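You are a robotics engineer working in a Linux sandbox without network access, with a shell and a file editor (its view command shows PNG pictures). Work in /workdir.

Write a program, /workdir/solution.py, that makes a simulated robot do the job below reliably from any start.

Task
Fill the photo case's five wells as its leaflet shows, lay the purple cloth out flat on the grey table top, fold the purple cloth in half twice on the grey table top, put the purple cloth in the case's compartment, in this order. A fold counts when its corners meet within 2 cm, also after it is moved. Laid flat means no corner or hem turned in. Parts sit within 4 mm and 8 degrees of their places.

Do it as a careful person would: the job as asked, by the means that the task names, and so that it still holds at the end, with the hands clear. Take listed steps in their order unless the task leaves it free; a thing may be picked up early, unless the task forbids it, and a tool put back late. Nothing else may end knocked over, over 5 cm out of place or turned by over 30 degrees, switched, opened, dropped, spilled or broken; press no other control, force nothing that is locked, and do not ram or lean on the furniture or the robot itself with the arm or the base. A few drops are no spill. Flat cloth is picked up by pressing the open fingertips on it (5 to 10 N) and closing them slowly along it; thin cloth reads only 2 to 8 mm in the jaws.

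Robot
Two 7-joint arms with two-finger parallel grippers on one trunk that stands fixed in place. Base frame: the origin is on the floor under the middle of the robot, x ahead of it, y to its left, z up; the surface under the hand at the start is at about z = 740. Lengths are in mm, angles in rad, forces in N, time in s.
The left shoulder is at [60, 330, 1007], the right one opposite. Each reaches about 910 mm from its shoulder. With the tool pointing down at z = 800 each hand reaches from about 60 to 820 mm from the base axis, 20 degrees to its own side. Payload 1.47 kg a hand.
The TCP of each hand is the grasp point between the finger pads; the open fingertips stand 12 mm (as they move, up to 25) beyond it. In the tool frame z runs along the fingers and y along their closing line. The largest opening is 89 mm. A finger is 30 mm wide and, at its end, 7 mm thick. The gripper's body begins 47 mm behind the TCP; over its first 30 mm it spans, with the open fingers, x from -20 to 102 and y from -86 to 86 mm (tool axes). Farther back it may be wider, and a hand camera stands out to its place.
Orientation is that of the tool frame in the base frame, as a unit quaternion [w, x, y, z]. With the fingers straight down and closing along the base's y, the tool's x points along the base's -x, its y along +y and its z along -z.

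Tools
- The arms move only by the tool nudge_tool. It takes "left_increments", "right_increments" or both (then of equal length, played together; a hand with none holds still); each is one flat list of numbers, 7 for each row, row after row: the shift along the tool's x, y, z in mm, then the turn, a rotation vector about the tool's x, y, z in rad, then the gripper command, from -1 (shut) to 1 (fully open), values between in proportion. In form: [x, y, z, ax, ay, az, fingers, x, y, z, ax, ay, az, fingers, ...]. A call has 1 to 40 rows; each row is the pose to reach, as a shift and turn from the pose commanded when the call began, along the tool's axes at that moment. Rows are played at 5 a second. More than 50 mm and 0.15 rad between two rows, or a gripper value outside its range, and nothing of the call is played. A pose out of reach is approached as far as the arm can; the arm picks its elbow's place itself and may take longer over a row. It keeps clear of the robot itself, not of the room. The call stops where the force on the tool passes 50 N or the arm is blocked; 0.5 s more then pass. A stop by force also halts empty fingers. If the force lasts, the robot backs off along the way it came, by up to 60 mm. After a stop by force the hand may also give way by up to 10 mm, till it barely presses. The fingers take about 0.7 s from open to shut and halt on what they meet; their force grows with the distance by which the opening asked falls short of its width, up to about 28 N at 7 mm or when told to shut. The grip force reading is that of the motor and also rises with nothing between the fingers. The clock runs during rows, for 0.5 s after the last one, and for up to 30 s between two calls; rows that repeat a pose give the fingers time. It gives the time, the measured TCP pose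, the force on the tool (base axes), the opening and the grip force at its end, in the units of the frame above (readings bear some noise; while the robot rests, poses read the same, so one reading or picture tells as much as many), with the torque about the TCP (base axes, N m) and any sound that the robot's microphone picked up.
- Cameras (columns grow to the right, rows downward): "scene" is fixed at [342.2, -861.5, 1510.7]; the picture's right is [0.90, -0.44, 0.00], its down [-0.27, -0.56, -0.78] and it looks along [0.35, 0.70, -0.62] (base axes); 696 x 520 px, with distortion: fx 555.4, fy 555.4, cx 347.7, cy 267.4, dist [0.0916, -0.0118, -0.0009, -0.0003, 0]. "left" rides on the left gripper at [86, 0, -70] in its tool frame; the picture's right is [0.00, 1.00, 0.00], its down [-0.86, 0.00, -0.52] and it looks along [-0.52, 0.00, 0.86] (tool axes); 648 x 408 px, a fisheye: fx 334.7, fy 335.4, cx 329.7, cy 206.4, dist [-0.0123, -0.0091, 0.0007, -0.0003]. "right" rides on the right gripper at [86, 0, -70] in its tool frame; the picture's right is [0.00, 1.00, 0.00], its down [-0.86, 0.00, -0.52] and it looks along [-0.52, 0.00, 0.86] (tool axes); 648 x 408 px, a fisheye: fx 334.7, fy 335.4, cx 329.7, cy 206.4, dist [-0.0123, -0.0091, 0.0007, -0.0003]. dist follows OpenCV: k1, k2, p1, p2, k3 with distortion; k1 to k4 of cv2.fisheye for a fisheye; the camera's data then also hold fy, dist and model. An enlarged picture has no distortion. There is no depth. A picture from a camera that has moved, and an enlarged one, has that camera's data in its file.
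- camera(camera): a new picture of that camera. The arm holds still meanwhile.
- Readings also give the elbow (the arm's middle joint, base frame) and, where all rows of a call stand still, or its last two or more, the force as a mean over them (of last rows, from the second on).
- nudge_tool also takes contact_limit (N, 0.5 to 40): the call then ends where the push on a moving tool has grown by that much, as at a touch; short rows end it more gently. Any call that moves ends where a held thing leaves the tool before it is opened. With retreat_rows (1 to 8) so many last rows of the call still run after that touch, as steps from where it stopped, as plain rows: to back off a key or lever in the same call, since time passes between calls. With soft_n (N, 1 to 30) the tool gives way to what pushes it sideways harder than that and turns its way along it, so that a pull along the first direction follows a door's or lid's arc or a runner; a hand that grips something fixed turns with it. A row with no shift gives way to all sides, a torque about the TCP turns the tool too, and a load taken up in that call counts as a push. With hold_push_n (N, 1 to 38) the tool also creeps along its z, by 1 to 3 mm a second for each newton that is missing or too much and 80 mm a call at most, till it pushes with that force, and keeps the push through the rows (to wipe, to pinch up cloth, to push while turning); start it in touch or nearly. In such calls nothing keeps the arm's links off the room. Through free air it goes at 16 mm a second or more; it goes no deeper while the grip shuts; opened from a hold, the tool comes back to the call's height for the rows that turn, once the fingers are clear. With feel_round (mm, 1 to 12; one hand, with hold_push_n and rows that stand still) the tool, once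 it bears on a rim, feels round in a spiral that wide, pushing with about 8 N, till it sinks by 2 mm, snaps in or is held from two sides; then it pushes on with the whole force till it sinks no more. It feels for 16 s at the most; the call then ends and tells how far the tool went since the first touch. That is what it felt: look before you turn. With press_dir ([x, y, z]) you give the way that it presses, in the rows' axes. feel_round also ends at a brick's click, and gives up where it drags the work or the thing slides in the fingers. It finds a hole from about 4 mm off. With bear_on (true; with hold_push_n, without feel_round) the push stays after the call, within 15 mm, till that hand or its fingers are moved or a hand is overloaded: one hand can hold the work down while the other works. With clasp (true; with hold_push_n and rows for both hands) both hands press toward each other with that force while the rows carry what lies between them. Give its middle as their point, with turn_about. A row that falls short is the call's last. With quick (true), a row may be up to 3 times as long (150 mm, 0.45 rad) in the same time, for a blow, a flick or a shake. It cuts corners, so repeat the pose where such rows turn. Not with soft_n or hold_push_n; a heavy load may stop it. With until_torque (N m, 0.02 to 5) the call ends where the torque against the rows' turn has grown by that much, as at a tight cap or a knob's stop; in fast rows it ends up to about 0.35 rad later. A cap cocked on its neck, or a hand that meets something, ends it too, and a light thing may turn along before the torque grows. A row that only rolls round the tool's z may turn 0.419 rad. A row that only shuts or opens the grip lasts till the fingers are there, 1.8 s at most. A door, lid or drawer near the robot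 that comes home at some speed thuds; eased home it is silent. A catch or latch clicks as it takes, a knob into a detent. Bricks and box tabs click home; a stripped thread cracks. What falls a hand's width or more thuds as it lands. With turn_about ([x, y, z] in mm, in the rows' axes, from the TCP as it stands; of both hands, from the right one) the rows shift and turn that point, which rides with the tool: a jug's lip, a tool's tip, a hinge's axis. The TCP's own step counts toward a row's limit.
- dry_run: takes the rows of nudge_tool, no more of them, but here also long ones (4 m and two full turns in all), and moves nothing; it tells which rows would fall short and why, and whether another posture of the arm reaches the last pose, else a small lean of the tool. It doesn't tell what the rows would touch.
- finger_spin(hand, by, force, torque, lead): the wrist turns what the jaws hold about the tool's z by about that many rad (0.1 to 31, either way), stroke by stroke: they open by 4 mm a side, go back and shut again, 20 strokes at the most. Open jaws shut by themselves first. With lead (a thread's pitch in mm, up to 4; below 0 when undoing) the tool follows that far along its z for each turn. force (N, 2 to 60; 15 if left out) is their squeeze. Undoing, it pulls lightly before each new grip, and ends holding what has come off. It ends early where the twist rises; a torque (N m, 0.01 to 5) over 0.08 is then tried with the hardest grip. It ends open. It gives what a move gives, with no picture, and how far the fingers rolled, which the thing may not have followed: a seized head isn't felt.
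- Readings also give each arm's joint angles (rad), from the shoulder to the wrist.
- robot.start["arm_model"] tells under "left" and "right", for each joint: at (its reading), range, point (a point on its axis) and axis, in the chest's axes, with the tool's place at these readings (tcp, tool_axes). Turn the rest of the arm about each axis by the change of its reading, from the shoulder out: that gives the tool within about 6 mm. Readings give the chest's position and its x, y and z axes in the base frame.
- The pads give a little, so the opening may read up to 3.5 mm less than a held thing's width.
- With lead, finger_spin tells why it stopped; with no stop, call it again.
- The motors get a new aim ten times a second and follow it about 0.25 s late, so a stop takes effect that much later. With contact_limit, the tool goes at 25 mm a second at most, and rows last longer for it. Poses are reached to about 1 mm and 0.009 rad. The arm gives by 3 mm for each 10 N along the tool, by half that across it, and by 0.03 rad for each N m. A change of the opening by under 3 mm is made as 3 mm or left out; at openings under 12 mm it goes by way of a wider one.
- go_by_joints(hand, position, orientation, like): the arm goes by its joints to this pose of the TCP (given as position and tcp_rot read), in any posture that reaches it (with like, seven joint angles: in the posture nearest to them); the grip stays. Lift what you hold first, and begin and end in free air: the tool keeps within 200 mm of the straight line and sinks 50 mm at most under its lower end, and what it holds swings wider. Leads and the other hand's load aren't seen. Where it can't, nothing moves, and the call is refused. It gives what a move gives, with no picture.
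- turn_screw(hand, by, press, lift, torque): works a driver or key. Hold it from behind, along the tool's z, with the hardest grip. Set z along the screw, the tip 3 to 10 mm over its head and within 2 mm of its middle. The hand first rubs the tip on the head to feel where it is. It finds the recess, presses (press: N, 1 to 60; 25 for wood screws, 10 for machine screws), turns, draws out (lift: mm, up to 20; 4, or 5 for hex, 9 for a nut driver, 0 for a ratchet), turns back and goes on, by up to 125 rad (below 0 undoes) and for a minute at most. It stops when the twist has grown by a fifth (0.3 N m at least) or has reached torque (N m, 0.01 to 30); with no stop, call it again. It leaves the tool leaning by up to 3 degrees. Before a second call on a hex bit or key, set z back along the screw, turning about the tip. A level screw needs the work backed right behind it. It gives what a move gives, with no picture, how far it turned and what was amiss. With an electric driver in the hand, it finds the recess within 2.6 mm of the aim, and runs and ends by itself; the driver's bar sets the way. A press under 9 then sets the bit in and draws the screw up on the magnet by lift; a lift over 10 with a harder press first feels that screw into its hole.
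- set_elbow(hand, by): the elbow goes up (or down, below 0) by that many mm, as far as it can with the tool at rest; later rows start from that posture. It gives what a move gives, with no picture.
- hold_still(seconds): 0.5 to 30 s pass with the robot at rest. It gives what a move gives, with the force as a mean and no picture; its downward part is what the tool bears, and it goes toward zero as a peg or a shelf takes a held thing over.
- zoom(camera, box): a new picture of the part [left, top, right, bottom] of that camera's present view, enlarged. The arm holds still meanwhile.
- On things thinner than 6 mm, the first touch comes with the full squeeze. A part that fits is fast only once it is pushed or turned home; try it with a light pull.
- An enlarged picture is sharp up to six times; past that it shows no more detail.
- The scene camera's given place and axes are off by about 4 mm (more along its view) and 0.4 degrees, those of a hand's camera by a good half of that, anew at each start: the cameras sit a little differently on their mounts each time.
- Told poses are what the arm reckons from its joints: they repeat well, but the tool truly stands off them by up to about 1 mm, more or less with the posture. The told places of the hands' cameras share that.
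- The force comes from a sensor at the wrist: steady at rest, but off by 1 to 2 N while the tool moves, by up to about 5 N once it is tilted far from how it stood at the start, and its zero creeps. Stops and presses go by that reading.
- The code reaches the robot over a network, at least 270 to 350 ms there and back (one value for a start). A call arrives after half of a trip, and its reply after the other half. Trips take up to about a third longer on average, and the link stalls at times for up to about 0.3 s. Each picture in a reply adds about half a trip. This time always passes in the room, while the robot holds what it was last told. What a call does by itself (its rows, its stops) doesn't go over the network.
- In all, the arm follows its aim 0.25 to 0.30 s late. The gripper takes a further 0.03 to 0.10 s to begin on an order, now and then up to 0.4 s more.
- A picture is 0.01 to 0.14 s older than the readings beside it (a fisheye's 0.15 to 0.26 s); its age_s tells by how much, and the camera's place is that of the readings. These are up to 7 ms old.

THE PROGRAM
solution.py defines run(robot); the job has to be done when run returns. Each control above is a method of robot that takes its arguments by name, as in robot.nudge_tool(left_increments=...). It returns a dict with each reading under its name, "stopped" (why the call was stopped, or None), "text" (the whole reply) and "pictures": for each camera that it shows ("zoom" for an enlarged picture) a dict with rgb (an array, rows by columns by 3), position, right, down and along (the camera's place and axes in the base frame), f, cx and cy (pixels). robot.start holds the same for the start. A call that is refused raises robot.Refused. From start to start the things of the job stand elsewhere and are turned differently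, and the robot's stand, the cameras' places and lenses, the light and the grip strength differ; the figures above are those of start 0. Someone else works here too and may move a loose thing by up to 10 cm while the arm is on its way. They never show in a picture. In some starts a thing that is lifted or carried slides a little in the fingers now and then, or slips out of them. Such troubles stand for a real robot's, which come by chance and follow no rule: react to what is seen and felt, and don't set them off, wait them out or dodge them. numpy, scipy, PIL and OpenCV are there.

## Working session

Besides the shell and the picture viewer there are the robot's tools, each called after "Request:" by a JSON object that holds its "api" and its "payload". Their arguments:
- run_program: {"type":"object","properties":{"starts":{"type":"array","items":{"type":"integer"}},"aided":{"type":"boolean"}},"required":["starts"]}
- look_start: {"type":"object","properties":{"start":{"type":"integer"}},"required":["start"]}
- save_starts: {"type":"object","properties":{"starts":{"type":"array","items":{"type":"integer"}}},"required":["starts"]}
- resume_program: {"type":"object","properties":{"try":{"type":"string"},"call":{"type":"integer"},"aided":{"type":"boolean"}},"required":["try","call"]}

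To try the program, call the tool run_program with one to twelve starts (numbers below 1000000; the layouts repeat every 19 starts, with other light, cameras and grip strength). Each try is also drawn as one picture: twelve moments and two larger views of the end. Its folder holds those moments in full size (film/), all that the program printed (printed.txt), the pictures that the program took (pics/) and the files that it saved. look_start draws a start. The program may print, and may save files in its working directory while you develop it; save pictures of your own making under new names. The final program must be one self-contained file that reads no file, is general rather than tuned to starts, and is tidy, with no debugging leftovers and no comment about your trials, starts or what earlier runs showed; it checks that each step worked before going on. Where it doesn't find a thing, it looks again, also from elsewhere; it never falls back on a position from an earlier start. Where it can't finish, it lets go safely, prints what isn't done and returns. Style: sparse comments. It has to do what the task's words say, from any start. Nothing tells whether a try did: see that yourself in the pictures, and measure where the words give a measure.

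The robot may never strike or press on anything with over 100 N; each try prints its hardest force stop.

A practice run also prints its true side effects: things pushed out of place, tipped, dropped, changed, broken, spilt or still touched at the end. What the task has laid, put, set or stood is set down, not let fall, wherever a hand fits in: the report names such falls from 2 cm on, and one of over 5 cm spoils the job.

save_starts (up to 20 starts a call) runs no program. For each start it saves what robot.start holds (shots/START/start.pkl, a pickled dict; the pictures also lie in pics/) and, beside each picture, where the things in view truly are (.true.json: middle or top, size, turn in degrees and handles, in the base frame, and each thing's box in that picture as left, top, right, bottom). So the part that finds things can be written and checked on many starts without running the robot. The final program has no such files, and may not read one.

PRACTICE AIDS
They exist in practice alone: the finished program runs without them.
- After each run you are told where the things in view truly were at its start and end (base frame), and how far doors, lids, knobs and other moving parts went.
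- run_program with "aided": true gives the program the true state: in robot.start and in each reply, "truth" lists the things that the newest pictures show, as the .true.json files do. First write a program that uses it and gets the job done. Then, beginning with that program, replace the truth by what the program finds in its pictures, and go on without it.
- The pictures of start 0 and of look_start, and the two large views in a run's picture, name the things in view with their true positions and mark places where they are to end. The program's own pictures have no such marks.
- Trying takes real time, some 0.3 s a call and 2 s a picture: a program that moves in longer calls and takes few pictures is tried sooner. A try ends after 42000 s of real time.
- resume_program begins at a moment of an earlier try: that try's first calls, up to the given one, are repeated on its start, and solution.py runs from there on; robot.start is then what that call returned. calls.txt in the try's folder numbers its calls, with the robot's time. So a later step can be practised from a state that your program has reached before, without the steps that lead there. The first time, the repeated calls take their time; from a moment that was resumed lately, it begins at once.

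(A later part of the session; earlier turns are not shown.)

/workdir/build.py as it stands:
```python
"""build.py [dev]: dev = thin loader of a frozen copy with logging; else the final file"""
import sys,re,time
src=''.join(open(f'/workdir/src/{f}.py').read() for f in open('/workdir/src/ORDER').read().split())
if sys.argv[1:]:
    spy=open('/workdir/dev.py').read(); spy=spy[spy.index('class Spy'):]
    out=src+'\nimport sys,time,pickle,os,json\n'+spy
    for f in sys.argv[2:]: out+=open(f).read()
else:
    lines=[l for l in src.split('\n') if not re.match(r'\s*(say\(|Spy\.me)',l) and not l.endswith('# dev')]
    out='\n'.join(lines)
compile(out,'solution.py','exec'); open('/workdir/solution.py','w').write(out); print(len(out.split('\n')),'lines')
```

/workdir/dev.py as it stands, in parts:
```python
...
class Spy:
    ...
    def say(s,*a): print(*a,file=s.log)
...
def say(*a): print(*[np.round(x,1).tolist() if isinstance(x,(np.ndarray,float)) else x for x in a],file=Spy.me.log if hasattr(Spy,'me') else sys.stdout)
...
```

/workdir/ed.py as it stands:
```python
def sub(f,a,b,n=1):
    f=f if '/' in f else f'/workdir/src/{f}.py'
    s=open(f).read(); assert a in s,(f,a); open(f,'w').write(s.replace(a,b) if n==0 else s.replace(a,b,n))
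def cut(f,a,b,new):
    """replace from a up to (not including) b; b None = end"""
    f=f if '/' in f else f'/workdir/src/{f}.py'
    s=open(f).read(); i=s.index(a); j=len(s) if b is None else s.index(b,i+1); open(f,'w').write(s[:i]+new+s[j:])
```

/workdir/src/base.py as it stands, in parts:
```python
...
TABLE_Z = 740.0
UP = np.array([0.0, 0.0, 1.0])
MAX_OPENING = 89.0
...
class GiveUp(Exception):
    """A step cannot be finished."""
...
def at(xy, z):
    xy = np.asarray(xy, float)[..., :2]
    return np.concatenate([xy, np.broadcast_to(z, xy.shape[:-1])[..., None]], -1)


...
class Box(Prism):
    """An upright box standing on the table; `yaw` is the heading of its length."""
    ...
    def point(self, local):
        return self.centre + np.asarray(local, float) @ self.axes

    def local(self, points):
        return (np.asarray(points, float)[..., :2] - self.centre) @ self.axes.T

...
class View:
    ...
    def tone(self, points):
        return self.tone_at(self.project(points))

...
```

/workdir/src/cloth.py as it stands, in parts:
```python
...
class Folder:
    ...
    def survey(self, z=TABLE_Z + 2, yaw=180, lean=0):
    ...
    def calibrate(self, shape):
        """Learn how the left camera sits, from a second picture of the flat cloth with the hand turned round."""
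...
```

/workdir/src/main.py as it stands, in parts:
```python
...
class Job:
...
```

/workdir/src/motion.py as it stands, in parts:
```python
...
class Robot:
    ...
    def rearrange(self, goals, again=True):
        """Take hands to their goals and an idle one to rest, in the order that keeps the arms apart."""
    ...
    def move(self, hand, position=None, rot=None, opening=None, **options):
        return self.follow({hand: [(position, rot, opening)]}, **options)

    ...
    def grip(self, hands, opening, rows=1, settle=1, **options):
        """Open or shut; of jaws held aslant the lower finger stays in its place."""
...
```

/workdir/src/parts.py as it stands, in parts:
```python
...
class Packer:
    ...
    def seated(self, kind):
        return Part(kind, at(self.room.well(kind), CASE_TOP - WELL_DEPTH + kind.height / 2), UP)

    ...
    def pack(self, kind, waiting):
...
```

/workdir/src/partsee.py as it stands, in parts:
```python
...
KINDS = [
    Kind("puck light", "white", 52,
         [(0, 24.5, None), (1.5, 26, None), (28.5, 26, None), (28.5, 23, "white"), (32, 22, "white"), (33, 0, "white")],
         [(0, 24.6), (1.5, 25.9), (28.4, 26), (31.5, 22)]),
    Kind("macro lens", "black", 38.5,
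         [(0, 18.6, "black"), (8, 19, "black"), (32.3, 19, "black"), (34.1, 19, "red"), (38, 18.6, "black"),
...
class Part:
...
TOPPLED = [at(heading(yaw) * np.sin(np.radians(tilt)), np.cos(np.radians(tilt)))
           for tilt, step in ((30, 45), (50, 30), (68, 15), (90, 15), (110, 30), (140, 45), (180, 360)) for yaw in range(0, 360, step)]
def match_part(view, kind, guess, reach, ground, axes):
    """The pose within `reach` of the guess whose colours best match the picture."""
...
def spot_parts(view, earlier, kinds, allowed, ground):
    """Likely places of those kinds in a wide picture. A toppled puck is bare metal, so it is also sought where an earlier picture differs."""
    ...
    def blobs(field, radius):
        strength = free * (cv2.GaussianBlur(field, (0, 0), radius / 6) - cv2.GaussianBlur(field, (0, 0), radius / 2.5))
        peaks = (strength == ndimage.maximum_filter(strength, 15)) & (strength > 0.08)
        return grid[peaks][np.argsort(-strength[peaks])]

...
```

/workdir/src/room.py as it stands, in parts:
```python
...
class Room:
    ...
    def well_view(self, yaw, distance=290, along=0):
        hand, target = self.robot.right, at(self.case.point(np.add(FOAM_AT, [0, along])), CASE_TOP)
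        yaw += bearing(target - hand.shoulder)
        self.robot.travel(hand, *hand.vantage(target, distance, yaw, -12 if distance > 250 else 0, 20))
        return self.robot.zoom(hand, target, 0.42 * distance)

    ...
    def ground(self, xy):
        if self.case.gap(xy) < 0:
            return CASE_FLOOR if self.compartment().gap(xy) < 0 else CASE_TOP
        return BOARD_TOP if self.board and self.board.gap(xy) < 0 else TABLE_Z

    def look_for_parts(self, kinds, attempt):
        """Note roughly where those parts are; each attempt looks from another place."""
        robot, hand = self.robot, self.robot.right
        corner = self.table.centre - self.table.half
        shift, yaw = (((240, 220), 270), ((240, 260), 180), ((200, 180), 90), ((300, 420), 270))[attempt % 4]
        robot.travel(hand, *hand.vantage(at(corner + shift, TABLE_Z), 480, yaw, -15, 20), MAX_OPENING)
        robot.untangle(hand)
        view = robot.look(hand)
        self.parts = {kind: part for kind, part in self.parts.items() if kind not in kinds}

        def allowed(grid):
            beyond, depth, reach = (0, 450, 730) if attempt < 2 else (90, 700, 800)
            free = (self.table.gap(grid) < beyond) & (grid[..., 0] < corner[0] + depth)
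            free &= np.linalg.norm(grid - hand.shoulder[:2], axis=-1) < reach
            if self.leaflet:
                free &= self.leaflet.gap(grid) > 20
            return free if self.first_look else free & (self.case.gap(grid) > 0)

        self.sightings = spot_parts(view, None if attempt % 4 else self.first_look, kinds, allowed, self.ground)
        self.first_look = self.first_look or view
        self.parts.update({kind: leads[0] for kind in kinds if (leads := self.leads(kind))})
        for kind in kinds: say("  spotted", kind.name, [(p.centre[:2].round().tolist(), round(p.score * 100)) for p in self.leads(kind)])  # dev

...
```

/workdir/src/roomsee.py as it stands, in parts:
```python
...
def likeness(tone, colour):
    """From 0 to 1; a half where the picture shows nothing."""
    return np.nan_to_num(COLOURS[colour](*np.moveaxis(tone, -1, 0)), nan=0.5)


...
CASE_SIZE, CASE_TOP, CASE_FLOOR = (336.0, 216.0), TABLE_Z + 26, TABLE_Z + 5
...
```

View /workdir/runs/087_start264/film.png

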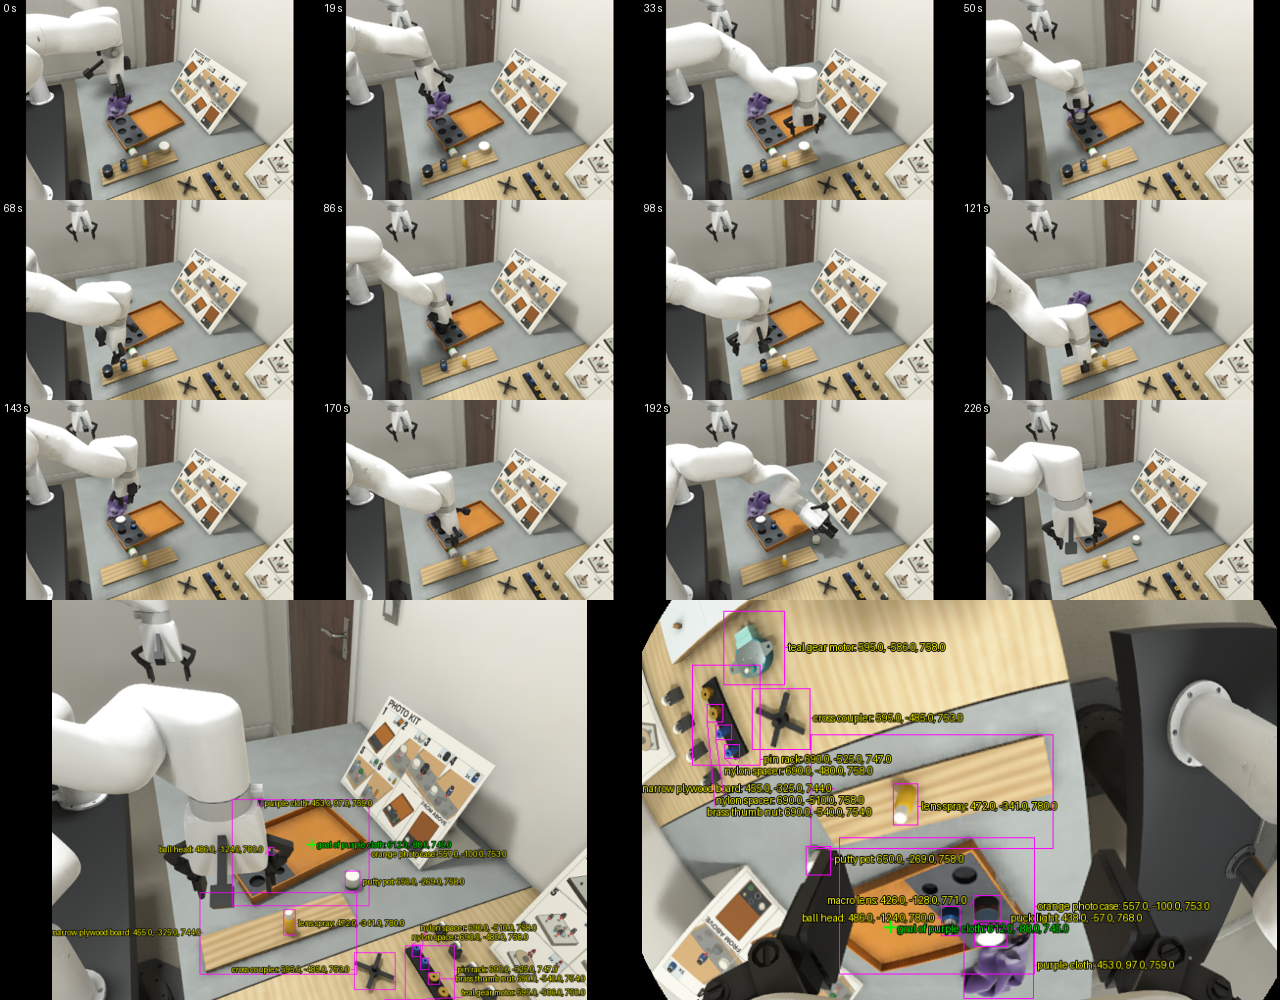

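View /workdir/runs/087_start274/film.png

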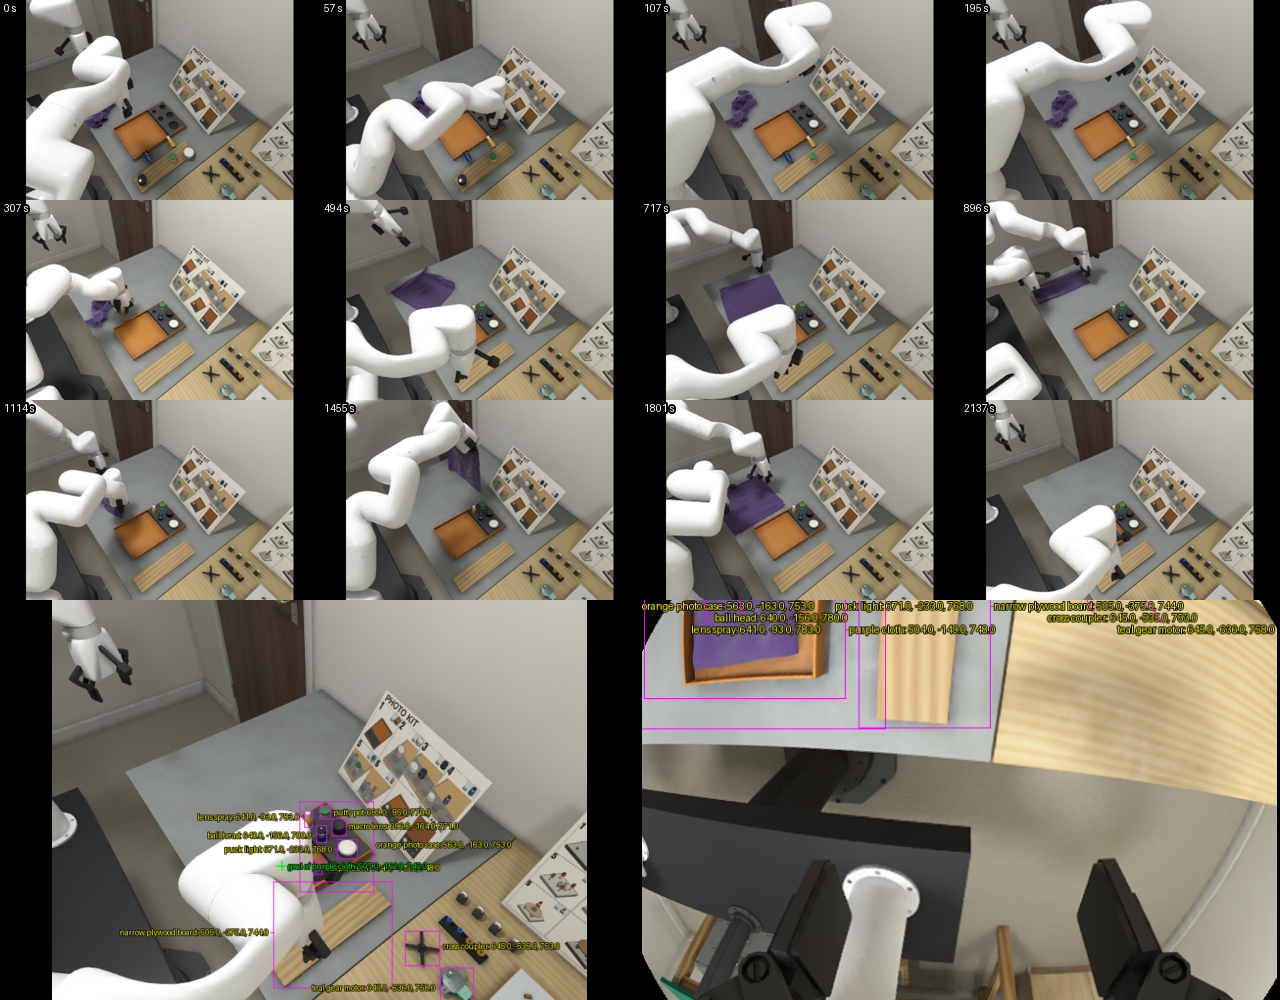

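```bash
cd /workdir && cat src/partsee.py; cat dev.py | sed -n 1,200p; ls shots/264 v/start2*.pkl; ls -t v/e*.py | head -3
```

```text
# ---------------------------------------------------------------- seeing the parts

class Kind:
    """A turned part: its profile as (height, radius, colour of the stretch that ends there), from the foot up."""

    def __init__(self, name, key_colour, diameter, profile, rims, badge=None):
        self.name, self.key_colour, self.badge = name, key_colour, badge or key_colour
        self.radius, self.rims = diameter / 2, np.array(rims, float)
        self.profile = np.array([(0, 0)] + [point[:2] for point in profile], float)
        self.colours = [point[2] for point in profile]
        self.height = self.profile[:, 0].max()

    def resting_height(self, axis):
        return self.height / 2 * abs(axis[2]) + self.radius * norm(axis[:2])

    @cache
    def stencil(self, slant):
        """Per colour, spots in the picture plane and their weights, for a view `slant` degrees off the axis."""
        sine, cosine = np.sin(np.radians(slant)), np.cos(np.radians(slant))
        names = sorted({colour for colour in self.colours if colour})
        canvas, depth = np.zeros((101, 101), int), []
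        around = heading(np.arange(0, 360, 1.5))
        for start, end, colour in zip(self.profile, self.profile[1:], self.colours):
            for height, radius in np.linspace(start, end, int(1.5 * norm(end - start)) + 2):
                height, (front, side) = height - self.height / 2, (radius * around).T
                label = np.full(len(side), names.index(colour) + 1 if colour else -1)
                depth.append(np.c_[height * cosine + front * sine, height * sine - front * cosine, side, label])
        depth = np.vstack(depth)
        _, along, across, label = np.round(depth[np.argsort(depth[:, 0])]).astype(int).T
        canvas[across + 50, along + 50] = label
        spots, stencil = lattice((-50, -50), (51, 51), 2), {}
        for label, colour in enumerate(names, 1):
            inside = canvas == label
            halo = (cv2.dilate(np.uint8(inside), disc(5)) > 0) & ~inside & (canvas >= 0)
            weights = (inside - 0.8 * halo * inside.sum() / max(halo.sum(), 1))[::2, ::2] * 8 / ((canvas > 0).sum() + (canvas != 0).sum())
            stencil[colour] = spots[weights != 0], weights[weights != 0]
        return stencil


# In the leaflet's order; each stands upright in the well of its own width.
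KINDS = [
    Kind("puck light", "white", 52,
         [(0, 24.5, None), (1.5, 26, None), (28.5, 26, None), (28.5, 23, "white"), (32, 22, "white"), (33, 0, "white")],
         [(0, 24.6), (1.5, 25.9), (28.4, 26), (31.5, 22)]),
    Kind("macro lens", "black", 38.5,
         [(0, 18.6, "black"), (8, 19, "black"), (32.3, 19, "black"), (34.1, 19, "red"), (38, 18.6, "black"),
          (38, 15.4, "black"), (38, 0, "blue")],
         [(0, 18.6), (32.3, 18.8), (34.1, 18.8), (38, 18.65), (38, 15.45)], badge="red"),
    Kind("ball head", "blue", 29,
         [(0, 14.4, "blue"), (30, 14.4, "blue"), (34, 11, "blue"), (41, 8, None), (46, 4, None),
          (46, 12.5, "black"), (51, 12.5, "black"), (51, 3, "black"), (56, 3, None), (56, 0, None)],
         [(0.7, 14.3), (30, 14.4), (46.5, 12.6), (50.9, 12.35), (55.6, 3)]),
    Kind("putty pot", "green", 33.7,
         [(0, 16.5, "cream"), (27, 16.5, "cream"), (36, 16.75, "green"), (36, 0, "green")],
         [(1.3, 16.5), (27.3, 16.7), (35.4, 16.65)]),
    Kind("lens spray", "yellow", 22,
         [(0, 11, "yellow"), (41, 11, "yellow"), (46, 7.5, "yellow"), (62, 7.5, "white"), (62, 0, "white")],
         [(1.2, 10.9), (45.8, 7.7), (61.2, 7.45)]),
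]
PUCK = KINDS[0]


class Part:
    def __init__(self, kind, centre, axis, score=0.0):
        self.kind, self.centre, self.axis, self.score = kind, np.array(centre, float), unit(axis), score
        self.foot = self.centre - self.axis * kind.height / 2
        self.tilt = angle_between(axis, UP)

    def moved(self, shift, rot=np.eye(3)):
        return Part(self.kind, shift + rot @ self.centre, rot @ self.axis, self.score)

    def girth(self, closing=(0, 1, 0)):
        """The width between fingers that close along that line."""
        return self.kind.height if abs(self.axis @ closing) > 0.7 else 2 * self.kind.radius

    def distance(self, points):
        offset = points - self.centre
        along = offset @ self.axis
        side = np.linalg.norm(offset - along[..., None] * self.axis, axis=-1) - self.kind.radius
        along = np.abs(along) - self.kind.height / 2
        return np.hypot(np.maximum(side, 0), np.maximum(along, 0)) + np.minimum(np.maximum(side, along), 0)

    def frame(self, eye):
        side = unit(np.cross(self.axis, eye - self.centre))
        return np.array([np.cross(side, self.axis), side, self.axis])

    def credit(self, views):
        """The score if the kind's telling colour shows where this pose puts it, less if that side is hidden, else nil."""
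        kind, around, shown, facing, whole = self.kind, heading(np.arange(0, 360, 15)), 0.0, 0.0, 0.0
        for view, (start, end, colour) in product(views, zip(kind.profile, kind.profile[1:], kind.colours)):
            if colour == kind.badge:
                frame, (height, radius), (rise, flare) = self.frame(view.origin), (start + end) / 2, end - start
                points = self.foot + at(radius * around, height) @ frame
                weights = radius * np.maximum(dot(at(rise * around, -flare) @ frame, unit(view.origin - points)), 0)
                shown += weights @ likeness(view.tone(points), colour)
                facing, whole = facing + weights.sum(), whole + radius * norm(end - start) * len(around)
        return self.score - 0.2 if facing < 0.01 * whole else self.score * (shown > 0.2 * facing)

    def visible_edges(self, eye, sunk):
        """Points and outward directions on the rims and flanks that show, in `frame` from the foot."""
        eye, kind, points, outward = self.frame(eye) @ (eye - self.foot), self.kind, [], []
        for height, radius in kind.rims:
            rim, out = ring(UP * height, radius, int(2.5 * radius) + 6)
            points.append(rim)
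            outward.append(np.cross(np.cross(UP, out), eye - rim))
        for (low, radius), (high, other) in zip(kind.profile, kind.profile[1:]):
            for sense in (-1, 1) if high - low > 4.5 and abs(radius - other) < 0.5 else ():
                out = at(heading(sense * np.degrees(np.arccos(min(radius / eye[0], 1)))), 0)
                heights = np.arange(low + 2, high - 1, 2)
                points.append(radius * out + np.outer(heights, UP))
                outward.append(np.tile(out, (len(heights), 1)))
        points, outward = np.vstack(points), unit(np.vstack(outward))
        sight = points[:, None] + unit(eye - points)[:, None] * np.arange(1, 70, 1.0)[:, None]
        girth = np.interp(sight[..., 2], kind.profile[1:-1, 0], kind.profile[1:-1, 1], left=0, right=0)
        shown = ~(np.hypot(sight[..., 0], sight[..., 1]) < girth - 0.9).any(1) & (points[:, 2] >= sunk)
        return points[shown], outward[shown]


TOPPLED = [at(heading(yaw) * np.sin(np.radians(tilt)), np.cos(np.radians(tilt)))
           for tilt, step in ((30, 45), (50, 30), (68, 15), (90, 15), (110, 30), (140, 45), (180, 360)) for yaw in range(0, 360, step)]


def match_part(view, kind, guess, reach, ground, axes):
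    """The pose within `reach` of the guess whose colours best match the picture."""
    sight, span = unit(view.origin - guess), 2 * int(reach / 2) + 52
    plane = np.array([unit(np.cross(view.axes[:, 1], -sight)), unit(np.cross(-sight, np.cross(view.axes[:, 1], -sight)))])
    patch = guess + lattice((-span, -span), (span + 1, span + 1), 2) @ plane
    tone = view.tone(patch)
    fields = {colour: np.float32(likeness(tone, colour)) for colour in kind.stencil(0)}
    best = Part(kind, guess, UP, -1.0)
    for axis in axes:
        along, score = unit(plane @ axis + 1e-6), -0.1 * (axis[2] < 0.99)
        for colour, (spots, weights) in kind.stencil(5 * round(angle_between(axis, sight) / 5)).items():
            kernel = np.zeros((53, 53), np.float32)
            np.add.at(kernel, tuple(np.round(spots @ [along, left_of(along)] / 2).astype(int).T[::-1] + 26), weights)
            score = score + cv2.matchTemplate(fields[colour], kernel, cv2.TM_CCORR)
        row, column = np.unravel_index(score.argmax(), score.shape)
        if score[row, column] > best.score:
            centre = view.on_plane(view.project(patch[row + 26, column + 26]), ground + kind.resting_height(axis))
            best = Part(kind, centre, axis, float(score[row, column]))
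    return best


def spot_parts(view, earlier, kinds, allowed, ground):
    """Likely places of those kinds in a wide picture. A toppled puck is bare metal, so it is also sought where an earlier picture differs."""
    grid = lattice(*FIELD, 3)
    free, found = allowed(grid), []

    def blobs(field, radius):
        strength = free * (cv2.GaussianBlur(field, (0, 0), radius / 6) - cv2.GaussianBlur(field, (0, 0), radius / 2.5))
        peaks = (strength == ndimage.maximum_filter(strength, 15)) & (strength > 0.08)
        return grid[peaks][np.argsort(-strength[peaks])]

    tone = view.tone(at(grid, TABLE_Z + 30))
    for kind in kinds:
        for xy in blobs(np.float32(likeness(tone, kind.key_colour) * np.isfinite(tone[..., 0])), kind.radius)[:8]:
            found.append(match_part(view, kind, at(xy, TABLE_Z + 30), 24, ground(xy), [UP] + TOPPLED))
    if earlier and PUCK in kinds:
        change = np.nan_to_num(any_step(view.tone(at(grid, TABLE_Z + 18)) - earlier.tone(at(grid, TABLE_Z + 18))))
        found += [Part(PUCK, at(xy, TABLE_Z + 18), UP, 0.55) for xy in blobs(np.float32(ramp(change, 0.05, 0.2)), PUCK.radius)[:3]]
    return [part for part in found if part.score > 0.12]


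def refine_part(views, part, reaches=(6, 4, 2.5, 1.5, 1), slack=(20, 20, 20, 10, 10), sunk=0.0):
    """The part fitted to the edges in the pictures; its score is the share of its edges that was seen."""
    for reach in reaches:
        tilts = part.frame(part.centre + [1.0, 0.37, 0.21])[:2]
        edges = {view: (*part.visible_edges(view.origin, sunk), part.frame(view.origin)) for view in views}

        def swing(values):
            return Rotation.from_rotvec(np.radians(values[3:]) @ tilts).as_matrix()

        def outline(values, view):
            points, outward, frame = edges[view]
            return part.centre + values[:3] + (points - UP * part.kind.height / 2) @ frame @ swing(values).T, outward @ frame

        values, seen = fit_edges(views, outline, np.zeros(5), (reach,), any_step, slack)
        part = Part(part.kind, part.centre + values[:3], swing(values) @ part.axis, seen)
    return part


def locate_part(views, kind, guess, reach, ground):
    """The best fit near the guess: upright, toppled as its colours suggest, or else any way up in those places."""
    def fits():
        places = []
        for axes, view in product(([UP], TOPPLED), views):
            match = match_part(view, kind, guess, reach, ground, axes)
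            if match.score > 0.1:
                fit = refine_part(views, match)
                if fit.score > 0.22 and all(norm(fit.centre - place) > 5 for place in places):
                    places.append(fit.centre)
                yield fit
        for axis in [UP, -UP] + TOPPLED[::2]:
            for place in places or [at(guess, ground + kind.resting_height(axis))]:
                yield refine_part(views, Part(kind, place, axis))

    best = Part(kind, guess, UP)
    for fit in fits():
        fit.score = fit.credit(views)
        if fit.score > best.score + 0.06 * (best.tilt < 12 < fit.tilt):
            best = fit
        if best.score > 0.72:
            break
    return best
"""helpers for experiments"""
import sys,time,pickle,os,json
for _f in open('/workdir/src/ORDER').read().split(): exec(compile(open(f'/workdir/src/{_f}.py').read(),_f+'.py','exec'))
class Spy:
    """logs calls; keeps the truth if there is one"""
    def __init__(s,api):
        Spy.me=s; s._a=api; s.start=dict(api.start); s.Refused=api.Refused; s.n=0; s.truth={}; s.pics=[]; s.state=s.start
        s.no=int(os.getcwd().split('start')[-1]); s0=f'/workdir/v/start{s.no}.pkl'
        if s.start.get('t')==0: pickle.dump(s.start,open(s0,'wb'))
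        else:
            s0=pickle.load(open(s0,'rb')); s.start['arm_model']=s0['arm_model']; s.start['pictures']=s0['pictures']
        s.log=open('log.txt','w',buffering=1); s._t(s.start); s.t0=time.time()
        if 'left_position' not in s.start: s.start.update({k:v for k,v in s.hold_still(seconds=0.5).items() if k!='pictures'})
    def _t(s,r):
        for t in r.get('truth') or []: s.truth[t['name']]=t
    def say(s,*a): print(*a,file=s.log)
    def __getattr__(s,name):
        def call(**kw):
            if time.time()-s.t0>getattr(Spy,'cap',9e9): Spy.cap=9e9; raise GiveUp('CAP')
            t=time.time(); r=getattr(s._a,name)(**kw); s.n+=1; s._t(r)
            opts={k:(len(v)//7 if k.endswith('increments') else np.round(v).tolist() if k=='box' else v) for k,v in kw.items()}
            line=f"[{s.n}] {name} {opts} real={time.time()-t:.1f}/{time.time()-s.t0:.0f}".replace('_increments','').replace("'",'').replace('nudge_tool ','')
            if 'left_position' in r:
                s.state=r
                line+=f" t={r['t']}"
                for h in ('left','right'):
                    if h+'_increments' in kw or kw.get('hand')==h: line+=f" {h[0].upper()}{r[h+'_position']} F{r[h+'_ft_force']} w{r[h+'_width']} q{np.round(r[h+'_joint angles'],1).tolist()}".replace(', ',',')
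                extra=[l for l in r['text'].split('\n') if not l.startswith(('left_','right_','t:','chest','left joints','right joints'))]
                if extra: line+=' !! '+str(extra)[:170]
            elif name=='dry_run': line+=r['text']
            for c,p in r.get('pictures',{}).items():
                side=kw.get('camera'); q=dict(p); q['rgb']=cv2.imencode('.png',p['rgb'])[1]
                q.update(n=s.n,side=side,truth=dict(s.truth),tool=[s.state.get(f'{side}_{k}') for k in ('position','tcp_rot','width')])
                os.makedirs('pk',exist_ok=True); pickle.dump(q,open(f'pk/{s.n:03d}.pkl','wb'))
            s.say(line)
            return r
        return call
    def cloth(s):
        t=s.truth.get('purple cloth')
        if t: s.say('   true',np.int32(t['own_corners']).tolist(),t['lies_open'],t['top_z'],'d',[round(norm(np.subtract(t['own_corners'][i],t['own_corners'][j]))) for i,j in ((0,1),(1,2),(2,3),(3,0),(0,2),(1,3))]); return np.array(t['own_corners'])
def cam_pose(cam_at,yaw,pitch):
    R=tool_axes(yaw,pitch); return np.array(cam_at,float)-R@CAMERA_IN_TOOL,R
def load(f):
    q=pickle.load(open(f,'rb')); q['rgb']=cv2.imdecode(q['rgb'],1); tool=None
    if q['tool'][0] is not None:
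        w,x,y,z=q['tool'][1]; tool=(np.array(q['tool'][0]),Rotation.from_quat([x,y,z,w]).as_matrix(),q['tool'][2])
    v=View(q,tool); v.truth=q['truth']; v.side=q['side']; v.n=q['n']; v.width=q['tool'][2]; return v

def say(*a): print(*[np.round(x,1).tolist() if isinstance(x,(np.ndarray,float)) else x for x in a],file=Spy.me.log if hasattr(Spy,'me') else sys.stdout)
class TrueRoom:
    def __init__(s,x):
        sys.path.insert(0,'/workdir'); T={}
        for c in ['scene','left','right']:
            for t in json.load(open(f'/workdir/shots/{x.no%19}/pics/000_{c}.true.json'))['things']: T[t['name']]=t
        s.table=Box(T['grey table top']['top'],0,787,910); c=T['orange photo case']; s.case=Box(c['centre'],c['yaw']+90,336,216,766); s.cloth=np.array(T['purple cloth']['centre'][:2])
import glob
def views(d): return [load(f) for f in sorted(glob.glob(d+'/pk/*.pkl'))]
v/start2.pkl
v/start20.pkl
v/start200.pkl
v/start201.pkl
v/start202.pkl
v/start203.pkl
v/start204.pkl
v/start205.pkl
v/start206.pkl
v/start207.pkl
v/start208.pkl
v/start209.pkl
v/start21.pkl
v/start210.pkl
v/start211.pkl
v/start212.pkl
v/start213.pkl
v/start214.pkl
v/start215.pkl
v/start216.pkl
v/start217.pkl
v/start218.pkl
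v/start219.pkl
v/start22.pkl
v/start220.pkl
v/start221.pkl
v/start222.pkl
v/start223.pkl
v/start23.pkl
v/start24.pkl
v/start247.pkl
v/start25.pkl
v/start258.pkl
v/start26.pkl
v/start27.pkl
v/start28.pkl
v/start29.pkl

shots/264:
pics
start.pkl
v/e83.py
v/e81.py
v/ears.py
```

```bash
cd /workdir && cat src/main.py; sed -n 1,86p src/room.py; for f in $(ls -t v/e*.py | head -3); do echo "## $f"; cat $f; done; sed -n 1,40p v/rp.py
```

```text
# ---------------------------------------------------------------- the job

STEPS = ["fill the wells", "lay the cloth flat", "fold the cloth", "fold the cloth again", "put the cloth in the compartment"]
FUSSY_TRIES = 5 * [True] + 2 * [False]


class Job:
    def __init__(self, api):
        self.robot = Robot(api)
        self.room = Room(self.robot)
        self.packer, self.folder = Packer(self.robot, self.room), Folder(self.robot, self.room)
        self.done = 0

    def uncover_wells(self):
        robot, room = self.robot, self.room
        for yaw in (-70, -110, -70, -200, -290):
            robot.follow({robot.left: [robot.left.rest()]})
            if room.measure_wells(yaw):
                return
            if room.heap.gap(room.foam().outline()).min() < 0:
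                self.folder.draw_out(self.folder.survey())
            robot.rearrange({})
            room.survey()
        raise GiveUp("the wells were not found")

    def lay_flat(self, shape):
        folder = self.folder
        if not folder.is_flat(shape):
            shape = folder.flatten(shape)
        for bearable in (2.6, 2.6, 4, 8, np.inf):
            if not self.robot.left.mount.any():
                shape = folder.calibrate(shape)
            if folder.square_up(shape):
                shape = folder.survey()
            if folder.is_flat(shape):
                curl = folder.least_curl(shape)
                folder.press_corners(shape)
                shape = folder.survey()
                if folder.is_flat(shape) and (curl < bearable or folder.least_curl(shape) < bearable):
                    break
            shape = folder.flatten(shape)
        return shape

    def fold_and_stow(self, shape):
        """Go on from the flat cloth for as long as each step is seen to have worked, or to have changed nothing."""
        folder = self.folder
        looks = {2: folder.is_flat, 3: folder.is_strip, 4: folder.is_packet, 5: folder.is_stowed}
        steps = {2: folder.fold, 3: folder.fold_again, 4: folder.stow}
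        self.done = 2
        for _ in range(16):
            say("PHASE", STEPS[self.done])
            if not steps[self.done](shape):
                break
            height = TABLE_Z + 4.5 * self.done - 4
            shape = folder.survey(height)
            if folder.rumpled and folder.smooth_strip(shape):
                shape = folder.survey(height - 4.5)
            if looks[self.done + 1](shape):
                self.done += 1
            elif not looks[self.done](shape):
                break
            if self.done == len(STEPS):
                return shape
        self.done = 1
        return shape

    def work(self):
        robot, packer, folder = self.robot, self.packer, self.folder
        self.room.survey()
        self.uncover_wells()
        packer.fill(KINDS)
        self.done = 1
        say("PHASE", STEPS[self.done])
        packer.make_room()
        shape = folder.survey()
        for folder.fussy in FUSSY_TRIES:
            if self.done < len(STEPS):
                say("PHASE again")
                shape = self.fold_and_stow(self.lay_flat(shape))
        if self.done < len(STEPS):
            raise GiveUp("the cloth would not fold neatly")
        say("PHASE check")
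        robot.rearrange({})
        packer.fill(packer.unseated(KINDS))

    def withdraw(self):
        """Set down whatever is still held and take the hands clear."""
        robot = self.robot
        if any(map(holds_cloth, robot.hands)):
            self.folder.put_down()
        for hand in robot.hands:
            if hand.width > hand.opening + 3:
                robot.move(hand, at(hand.pos, TABLE_Z + 25), speed=25, contact_limit=3)
                robot.grip([hand], hand.width + 14, rows=3)
                robot.move(hand, hand.pos + 100 * UP, speed=120)
        robot.rearrange({})


def run(robot):
    robot = Spy(robot)  # dev
    job = Job(robot)
    try:
        job.work()
        print("Done: the wells are filled and the cloth lies folded in the compartment.")
    except (GiveUp, robot.Refused) as trouble:
        print(f"Stopped: {trouble}. Not done: {', '.join(STEPS[job.done:] or STEPS[:1])}.")
        say("STOPPED", trouble)
    except Exception:  # dev
        say(__import__("traceback").format_exc())
    with suppress(GiveUp, robot.Refused):
        job.withdraw()
    say("END", job.done, Spy.me.state["t"])


# ---------------------------------------------------------------- what stands where

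WELL_PLAY = 1.0


class Room:
    def __init__(self, robot):
        self.robot = robot
        self.table = self.case = self.board = self.leaflet = self.heap = None
        self.cloth = self.overview = self.first_look = self.first_case = None
        self.wells, self.parts = {}, {}
        self.sightings, self.false_leads = [], []

    def survey(self):
        robot, left, right = self.robot, self.robot.left, self.robot.right
        for x, y in ((480, -230), (420, -160), (550, -300)):
            robot.follow({left: [(*left.vantage(at([x, y + 490], TABLE_Z), 590, 90, -18), MAX_OPENING)],
                          right: [(*right.vantage(at([x, y], TABLE_Z), 590, 270, -26, 26), MAX_OPENING)]})
            views = [robot.look(left), robot.look(right)]
            for hand, view in zip((left, right), views):
                hand.cast = view.cast = colour_cast(view)
            self.table = find_table(*views)
            if self.take_in(views) and self.heap:
                return
        raise GiveUp("the case or the cloth was not found")

    def take_in(self, views):
        case, heap = find_case(views[-1], self.table), find_heap(views, self.table)
        if heap is not None:
            self.cloth, self.heap = heap.mean(0), Prism(heap, TABLE_Z + 55)
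        if case is not None:
            self.case, self.board, self.overview = case, find_board(views[-1], self.table, self.board), views[-1]
            self.first_case = self.first_case or case
            known = [thing for thing in (self.case, self.board, self.heap) if thing]
            self.leaflet = find_leaflet(views[-1], self.table, known) or self.leaflet
            say("  room", self.table.centre, case.centre, case.yaw, self.cloth)
        return case is not None

    def look_for_case(self):
        robot, hand = self.robot, self.robot.right
        for yaw in (270, 180, 90):
            target = at(np.minimum(self.case.centre, [550, -180]), TABLE_Z)
            robot.travel(hand, *hand.vantage(target, 560, yaw, -24, 24))
            if self.take_in([robot.look(hand)]):
                return
        raise GiveUp("the case was not found")

    def check_case(self, view):
        """Look for the case anew unless the picture shows it where it was."""
        case = find_case(view, self.table)
        if case is None or np.abs(case.corners() - self.case.corners()).max() > 15:
            self.robot.rearrange({})
            self.look_for_case()

    def compartment(self):
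        return Box(self.case.point(COMPARTMENT_AT), self.case.yaw, *COMPARTMENT_SIZE)

    def foam(self):
        return Box(self.case.point(FOAM_AT), self.case.yaw, *FOAM_SIZE)

    def well_view(self, yaw, distance=290, along=0):
        hand, target = self.robot.right, at(self.case.point(np.add(FOAM_AT, [0, along])), CASE_TOP)
        yaw += bearing(target - hand.shoulder)
        self.robot.travel(hand, *hand.vantage(target, distance, yaw, -12 if distance > 250 else 0, 20))
        return self.robot.zoom(hand, target, 0.42 * distance)

    def measure_wells(self, first_yaw):
        """Find the wells, give each its part by width, and learn how the right camera sits."""
        kinds = sorted(KINDS, key=lambda kind: -kind.radius)
        views = [self.well_view(first_yaw)]
        wells = find_wells(views[0], self.foam())
        if wells is None or np.abs(wells[:, 2] - [kind.radius + WELL_PLAY for kind in kinds]).max() > 2:
            return False
        wells[:, 2] = [kind.radius + WELL_PLAY for kind in kinds]
        views += [self.well_view(*pose) for pose in ((-70, 180, -50), (-160,), (-250,), (-250, 180, 50))]
        mount, places, seen = calibrate(views, wells)
        say("  calibrated", mount, seen * 100)
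        if seen > 0.8:
            self.robot.right.mount = mount
            self.overview.remount(mount)
            self.case = find_case(self.overview, self.table) or self.case
            self.wells = dict(zip(kinds, self.case.local(places)))
        return seen > 0.8

## v/e83.py

def _work(self):
    robot,room,p=self.robot,self.room,self.packer
    views=[]
    for n in (2,3):
        q=pickle.load(open(f'/workdir/runs/081_start258/pk/{n:03d}.pkl','rb')); q['rgb']=cv2.imdecode(q['rgb'],1)
        pos,(w,x,y,z),width=q['tool']
        v=View(q,(np.array(pos,float),Rotation.from_quat([x,y,z,w]).as_matrix(),width),np.zeros(6)); v.cast=colour_cast(v); views.append(v)
    for hand,v in zip(robot.hands,views): hand.cast=v.cast
    robot.right.mount=np.array([-6.4,0.4,8.4,1.1,-2.7,-0.6]); views[1].remount(robot.right.mount)
    room.table=find_table(*views); room.take_in(views)
    room.wells=dict(zip(KINDS,room.case.local(np.array([[366,-153],[369,-224],[426,-209],[394,-290],[449,-268.]]))))
    room.parts={k:p.seated(k) for k in KINDS[:4]}
    hand=robot.right; hand.opening=12
    part=Part(KINDS[4],[448.9,-354.6,749.9],at(heading(94.9),0.06))
    held=part.moved(-hand.rot.T@np.array([449.1,-351,767.6]),hand.rot.T)
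    p.set_down(Part(KINDS[4],held.centre*[1,0,1],held.axis*[1,0,1]))
    p.fill(KINDS[4:])
    raise GiveUp('experiment over')
Job.work=_work
## v/e81.py

def _work(self):
    self.room.survey()
    self.uncover_wells()
    self.packer.fill(KINDS)
    raise GiveUp('experiment over')
Job.work=_work
## v/ears.py
import glob,re,ast
import numpy as np
for f in sorted(glob.glob('runs/0[6-7]*_start*/log.txt')):
    if int(f[5:8])!=79: continue
    L=open(f).read().split('\n'); seq=[]; ph=''
    for i,l in enumerate(L):
        if l.startswith('PHASE'):
            ph=l
            if l.strip()=='PHASE fold the cloth': seq.append('F')
        if l.startswith('  SWEEP') and l.endswith('True'): seq.append('SW'+l.split()[-2][:4])
        if l.startswith('  SWEEP') and l.endswith('False') and 8<float(l.split()[-2])<32: seq.append('unreach'+l.split()[-2][:4])
        if l.startswith('  neat'): w=l.split(); seq.append('>'+w[1][0]+w[2])
        if l.startswith('survey') and i+2<len(L) and L[i+1].startswith('   true') and ('flat' in ph or 'again' == ph.split()[-1] and 'fold' not in ph):
            share=float(l.split('] ')[1].split()[0]); t=L[i+1]; C=np.array(ast.literal_eval(t[8:t.index(']]')+2]),float)
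            if share<92: seq.append('.'); continue
            r=np.linalg.norm(C[:,:2]-np.array(ast.literal_eval(l[7:l.index(']')+1])),axis=1)
            s=''.join(f"{'T' if z>746 else 'U'}{k}:{240-d:.0f}" for k,(d,z) in enumerate(zip(r,C[:,2])) if d<222)
            s='['+s+']'
            if not seq or seq[-1]!=s: seq.append(s)
    print(f[5:-8],' '.join(seq))
import glob,json,sys
from dev import *
import dev
run=sys.argv[1]; no=int(run.split('start')[1]); key=lambda f:int(f.split('/')[-1].split('_')[0])
class Api: pass
api=Api(); api.start=pickle.load(open(f'shots/{no}/start.pkl','rb'))
robot=Robot(api); room=Room(robot)
def loadj(f,cast=(0,0,0)):
    j=json.load(open(f[:-4]+'.json')); j['rgb']=cv2.imread(f)[...,::-1]; v=View(j,cast=cast)
    rot=np.array([-v.axes[:,1],v.axes[:,0],v.axes[:,2]]).T@turn([0,1,0],CAMERA_PITCH)
    return View(j,(v.origin-rot@CAMERA_IN_TOOL,rot,88.9),np.zeros(6),cast)
W=[f for f in sorted(glob.glob(run+'/pics/*_left.png')+glob.glob(run+'/pics/*_right.png'),key=key) if key(f)>0]
vs=[loadj(f) for f in W[:2]]
for v in vs: v.cast=colour_cast(v)
room.table=find_table(*vs); room.take_in(vs)
print('table',room.table.centre,room.table.half,'case ymax',room.case.corners()[:,1].max())
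f=Folder(robot,room)
if no==262: room.table=Box([599,-10],0,*2*room.table.half); room.case=Box([464,-128],163,*CASE_SIZE,CASE_TOP)
Z=[z for z in sorted(glob.glob(run+'/pics/*_zoom.png'),key=key) if json.load(open(z[:-4]+'.json'))['position'][2]>1150]
def shape_of(z):
    v=loadj(z,vs[0].cast); return Silhouette(v,v.on_plane(v.size/2,TABLE_Z)[:2],TABLE_Z+2)
if __name__=='__main__':
    f.pinch=lambda *a:False
    for z in Z[int(sys.argv[2]):int(sys.argv[3])]:
        s=shape_of(z); print(key(z),s.centre.round(),round(s.share,2),[round(float(s.depth(c))) for c in s.edges[:,0]],[round(length_of(e)) for e in s.edges],round(facing(s.edges[0])%90))
        f.spread(s,0,False,18,10)
    sheet=Sheet(CLOTH_SIDE-42,310,90,18,-SLANT,room.table)
    for hands in (robot.hands,robot.hands[::-1]):
        g=Grasp(0,50,hands,[(at([400,300],740),0),(at([400,0],740),0)],(90,90))
        print([(round(c,1),e.tolist(),a) for c,e,a in sorted(f.planner.sites(sheet,g,lambda c,goal:anywhere(c,goal)+1.5*(not sheet.scraped(goal))),key=lambda s:s[0])[:8]])
    print('leaflet',room.leaflet.gap(np.array([[650,100],[650,200],[700,200],[620,50]])))
```

```bash
cd /workdir && cp -r src v/src_086 && cat > v/p99.py <<'E'
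from ed import *
sub('partsee','''def spot_parts(view, earlier, kinds, allowed, ground):''','''def spot_parts(view, earlier, kinds, allowed, ground, upside_down):''')
sub('partsee','''        for xy in blobs(np.float32(likeness(tone, kind.key_colour) * np.isfinite(tone[..., 0])), kind.radius)[:8]:
            found.append(match_part(view, kind, at(xy, TABLE_Z + 30), 24, ground(xy), [UP] + TOPPLED))
''','''        for colour in sorted({kind.key_colour, kind.foot_colour if upside_down else kind.key_colour}):
            for xy in blobs(np.float32(likeness(tone, colour) * np.isfinite(tone[..., 0])), kind.radius)[:8]:
                found.append(match_part(view, kind, at(xy, TABLE_Z + 30), 24, ground(xy), [UP] + TOPPLED))
''')
sub('partsee','''        self.colours = [point[2] for point in profile]
''','''        self.colours = [point[2] for point in profile]
        self.foot_colour = self.colours[0] or key_colour
''')
sub('room','''kinds, allowed, self.ground)''','''kinds, allowed, self.ground, attempt > 0)''')
E
./py v/p99.py; grep -n -A28 "def likeness" src/base.py; grep -n "cream" src/*.py | head; cp shots/264/start.pkl v/start264.pkl
cat > v/e88.py <<'E'

def _work(self):
    robot,room,p=self.robot,self.room,self.packer
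    robot.grip([robot.right],MAX_OPENING); robot.move(robot.right,robot.right.pos+150*UP)
    robot.rearrange({}); room.survey()
    case=Box([557,-100],room.case.yaw,*CASE_SIZE)
    ref=Box([425,-300],-75+90,*CASE_SIZE)
    loc=ref.local(np.array([[304,-262],[295,-333],[354,-327],[314,-402],[369,-387.]]))
    W=np.array([Box([557,-100],-78+90,*CASE_SIZE).point(l) for l in loc]); say(W)
    room.wells=dict(zip(KINDS,room.case.local(W)))
    views=[room.well_view(*pose) for pose in ((-70,),(-70, 180, -50), (-160,), (-250,), (-250, 180, 50))]
    mount,places,seen=calibrate(views,np.c_[W[3:],[k.radius+1 for k in KINDS[3:]]]); say('cal',mount,places,seen)
    if seen>0.5: robot.right.mount=mount
    room.first_look=room.overview
    room.parts={k:p.seated(k) for k in KINDS[:3]}
    p.pack(KINDS[3],KINDS[3:])
    raise GiveUp('experiment over')
Job.work=_work
E
python3 build.py dev v/e88.py
```

```text
src/partsee.py:57:         [(0, 16.5, "cream"), (27, 16.5, "cream"), (36, 16.75, "green"), (36, 0, "green")],
src/roomsee.py:22:    "cream": lambda rg, gb, light: near(rg, 0.04, 0.09) * near(gb, 0.08, 0.12) * ramp(light, -0.7, -0.1),
2566 lines
```

Request:
{"api": "resume_program", "payload": {"try": "087_start264", "call": 105, "aided": true}}

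```text
start 264: the program ran to its end; ended at 410 s after 114 calls; force stops 0; side effects: none; picture: runs/088_start264/film.png
truly, at the start (base frame, mm): orange photo case middle [557.0, -100.0, 753.0], turned -78.0 degrees; puck light middle [578.0, -294.0, 765.0], turned 83.0 degrees; macro lens middle [323.0, -325.0, 768.0], turned -90.0 degrees; ball head middle [387.0, -325.0, 777.0], turned -90.0 degrees; putty pot middle [442.0, -264.0, 756.0], turned -174.0 degrees; lens spray middle [472.0, -341.0, 780.0], turned -49.0 degrees; purple cloth middle [453.0, 97.0, 759.0], its own corners [[447.0, 213.0, 741.0], [514.0, 94.0, 742.0], [367.0, -1.0, 741.0], [404.0, 4.0, 796.0]], 22% lying open; grey table top top [648.0, 40.0, 740.0], turned 90.0 degrees; case's compartment top [612.0, -88.0, 745.0], turned -78.0 degrees; narrow plywood board middle [455.0, -325.0, 744.0], turned -90.0 degrees
truly, at the end (base frame, mm): orange photo case middle [557.0, -100.0, 753.0], turned -78.0 degrees; puck light middle [438.0, -57.0, 768.0], turned 122.0 degrees; macro lens middle [426.0, -128.0, 771.0], turned -90.0 degrees; ball head middle [486.0, -124.0, 780.0], turned -71.0 degrees; putty pot middle [650.0, -269.0, 758.0], turned 116.0 degrees; lens spray middle [472.0, -341.0, 780.0], turned -49.0 degrees; purple cloth middle [453.0, 97.0, 759.0], its own corners [[447.0, 213.0, 741.0], [514.0, 94.0, 742.0], [367.0, 0.0, 741.0], [403.0, 4.0, 796.0]], 22% lying open; grey table top top [648.0, 40.0, 740.0], turned 90.0 degrees; case's compartment top [612.0, -88.0, 745.0], turned -78.0 degrees; narrow plywood board middle [455.0, -325.0, 744.0], turned -90.0 degrees; cross coupler middle [595.0, -485.0, 753.0], turned -45.0 degrees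; teal gear motor middle [595.0, -586.0, 758.0], turned -90.0 degrees; nylon spacer middle [690.0, -480.0, 758.0], turned -90.0 degrees; nylon spacer middle [690.0, -510.0, 758.0], turned -90.0 degrees; brass thumb nut middle [690.0, -540.0, 754.0], turned -90.0 degrees; pin rack middle [690.0, -525.0, 747.0], turned -90.0 degrees
Stopped: the putty pot was not found. Not done: fill the wells, lay the cloth flat, fold the cloth, fold the cloth again, put the cloth in the compartment.
```

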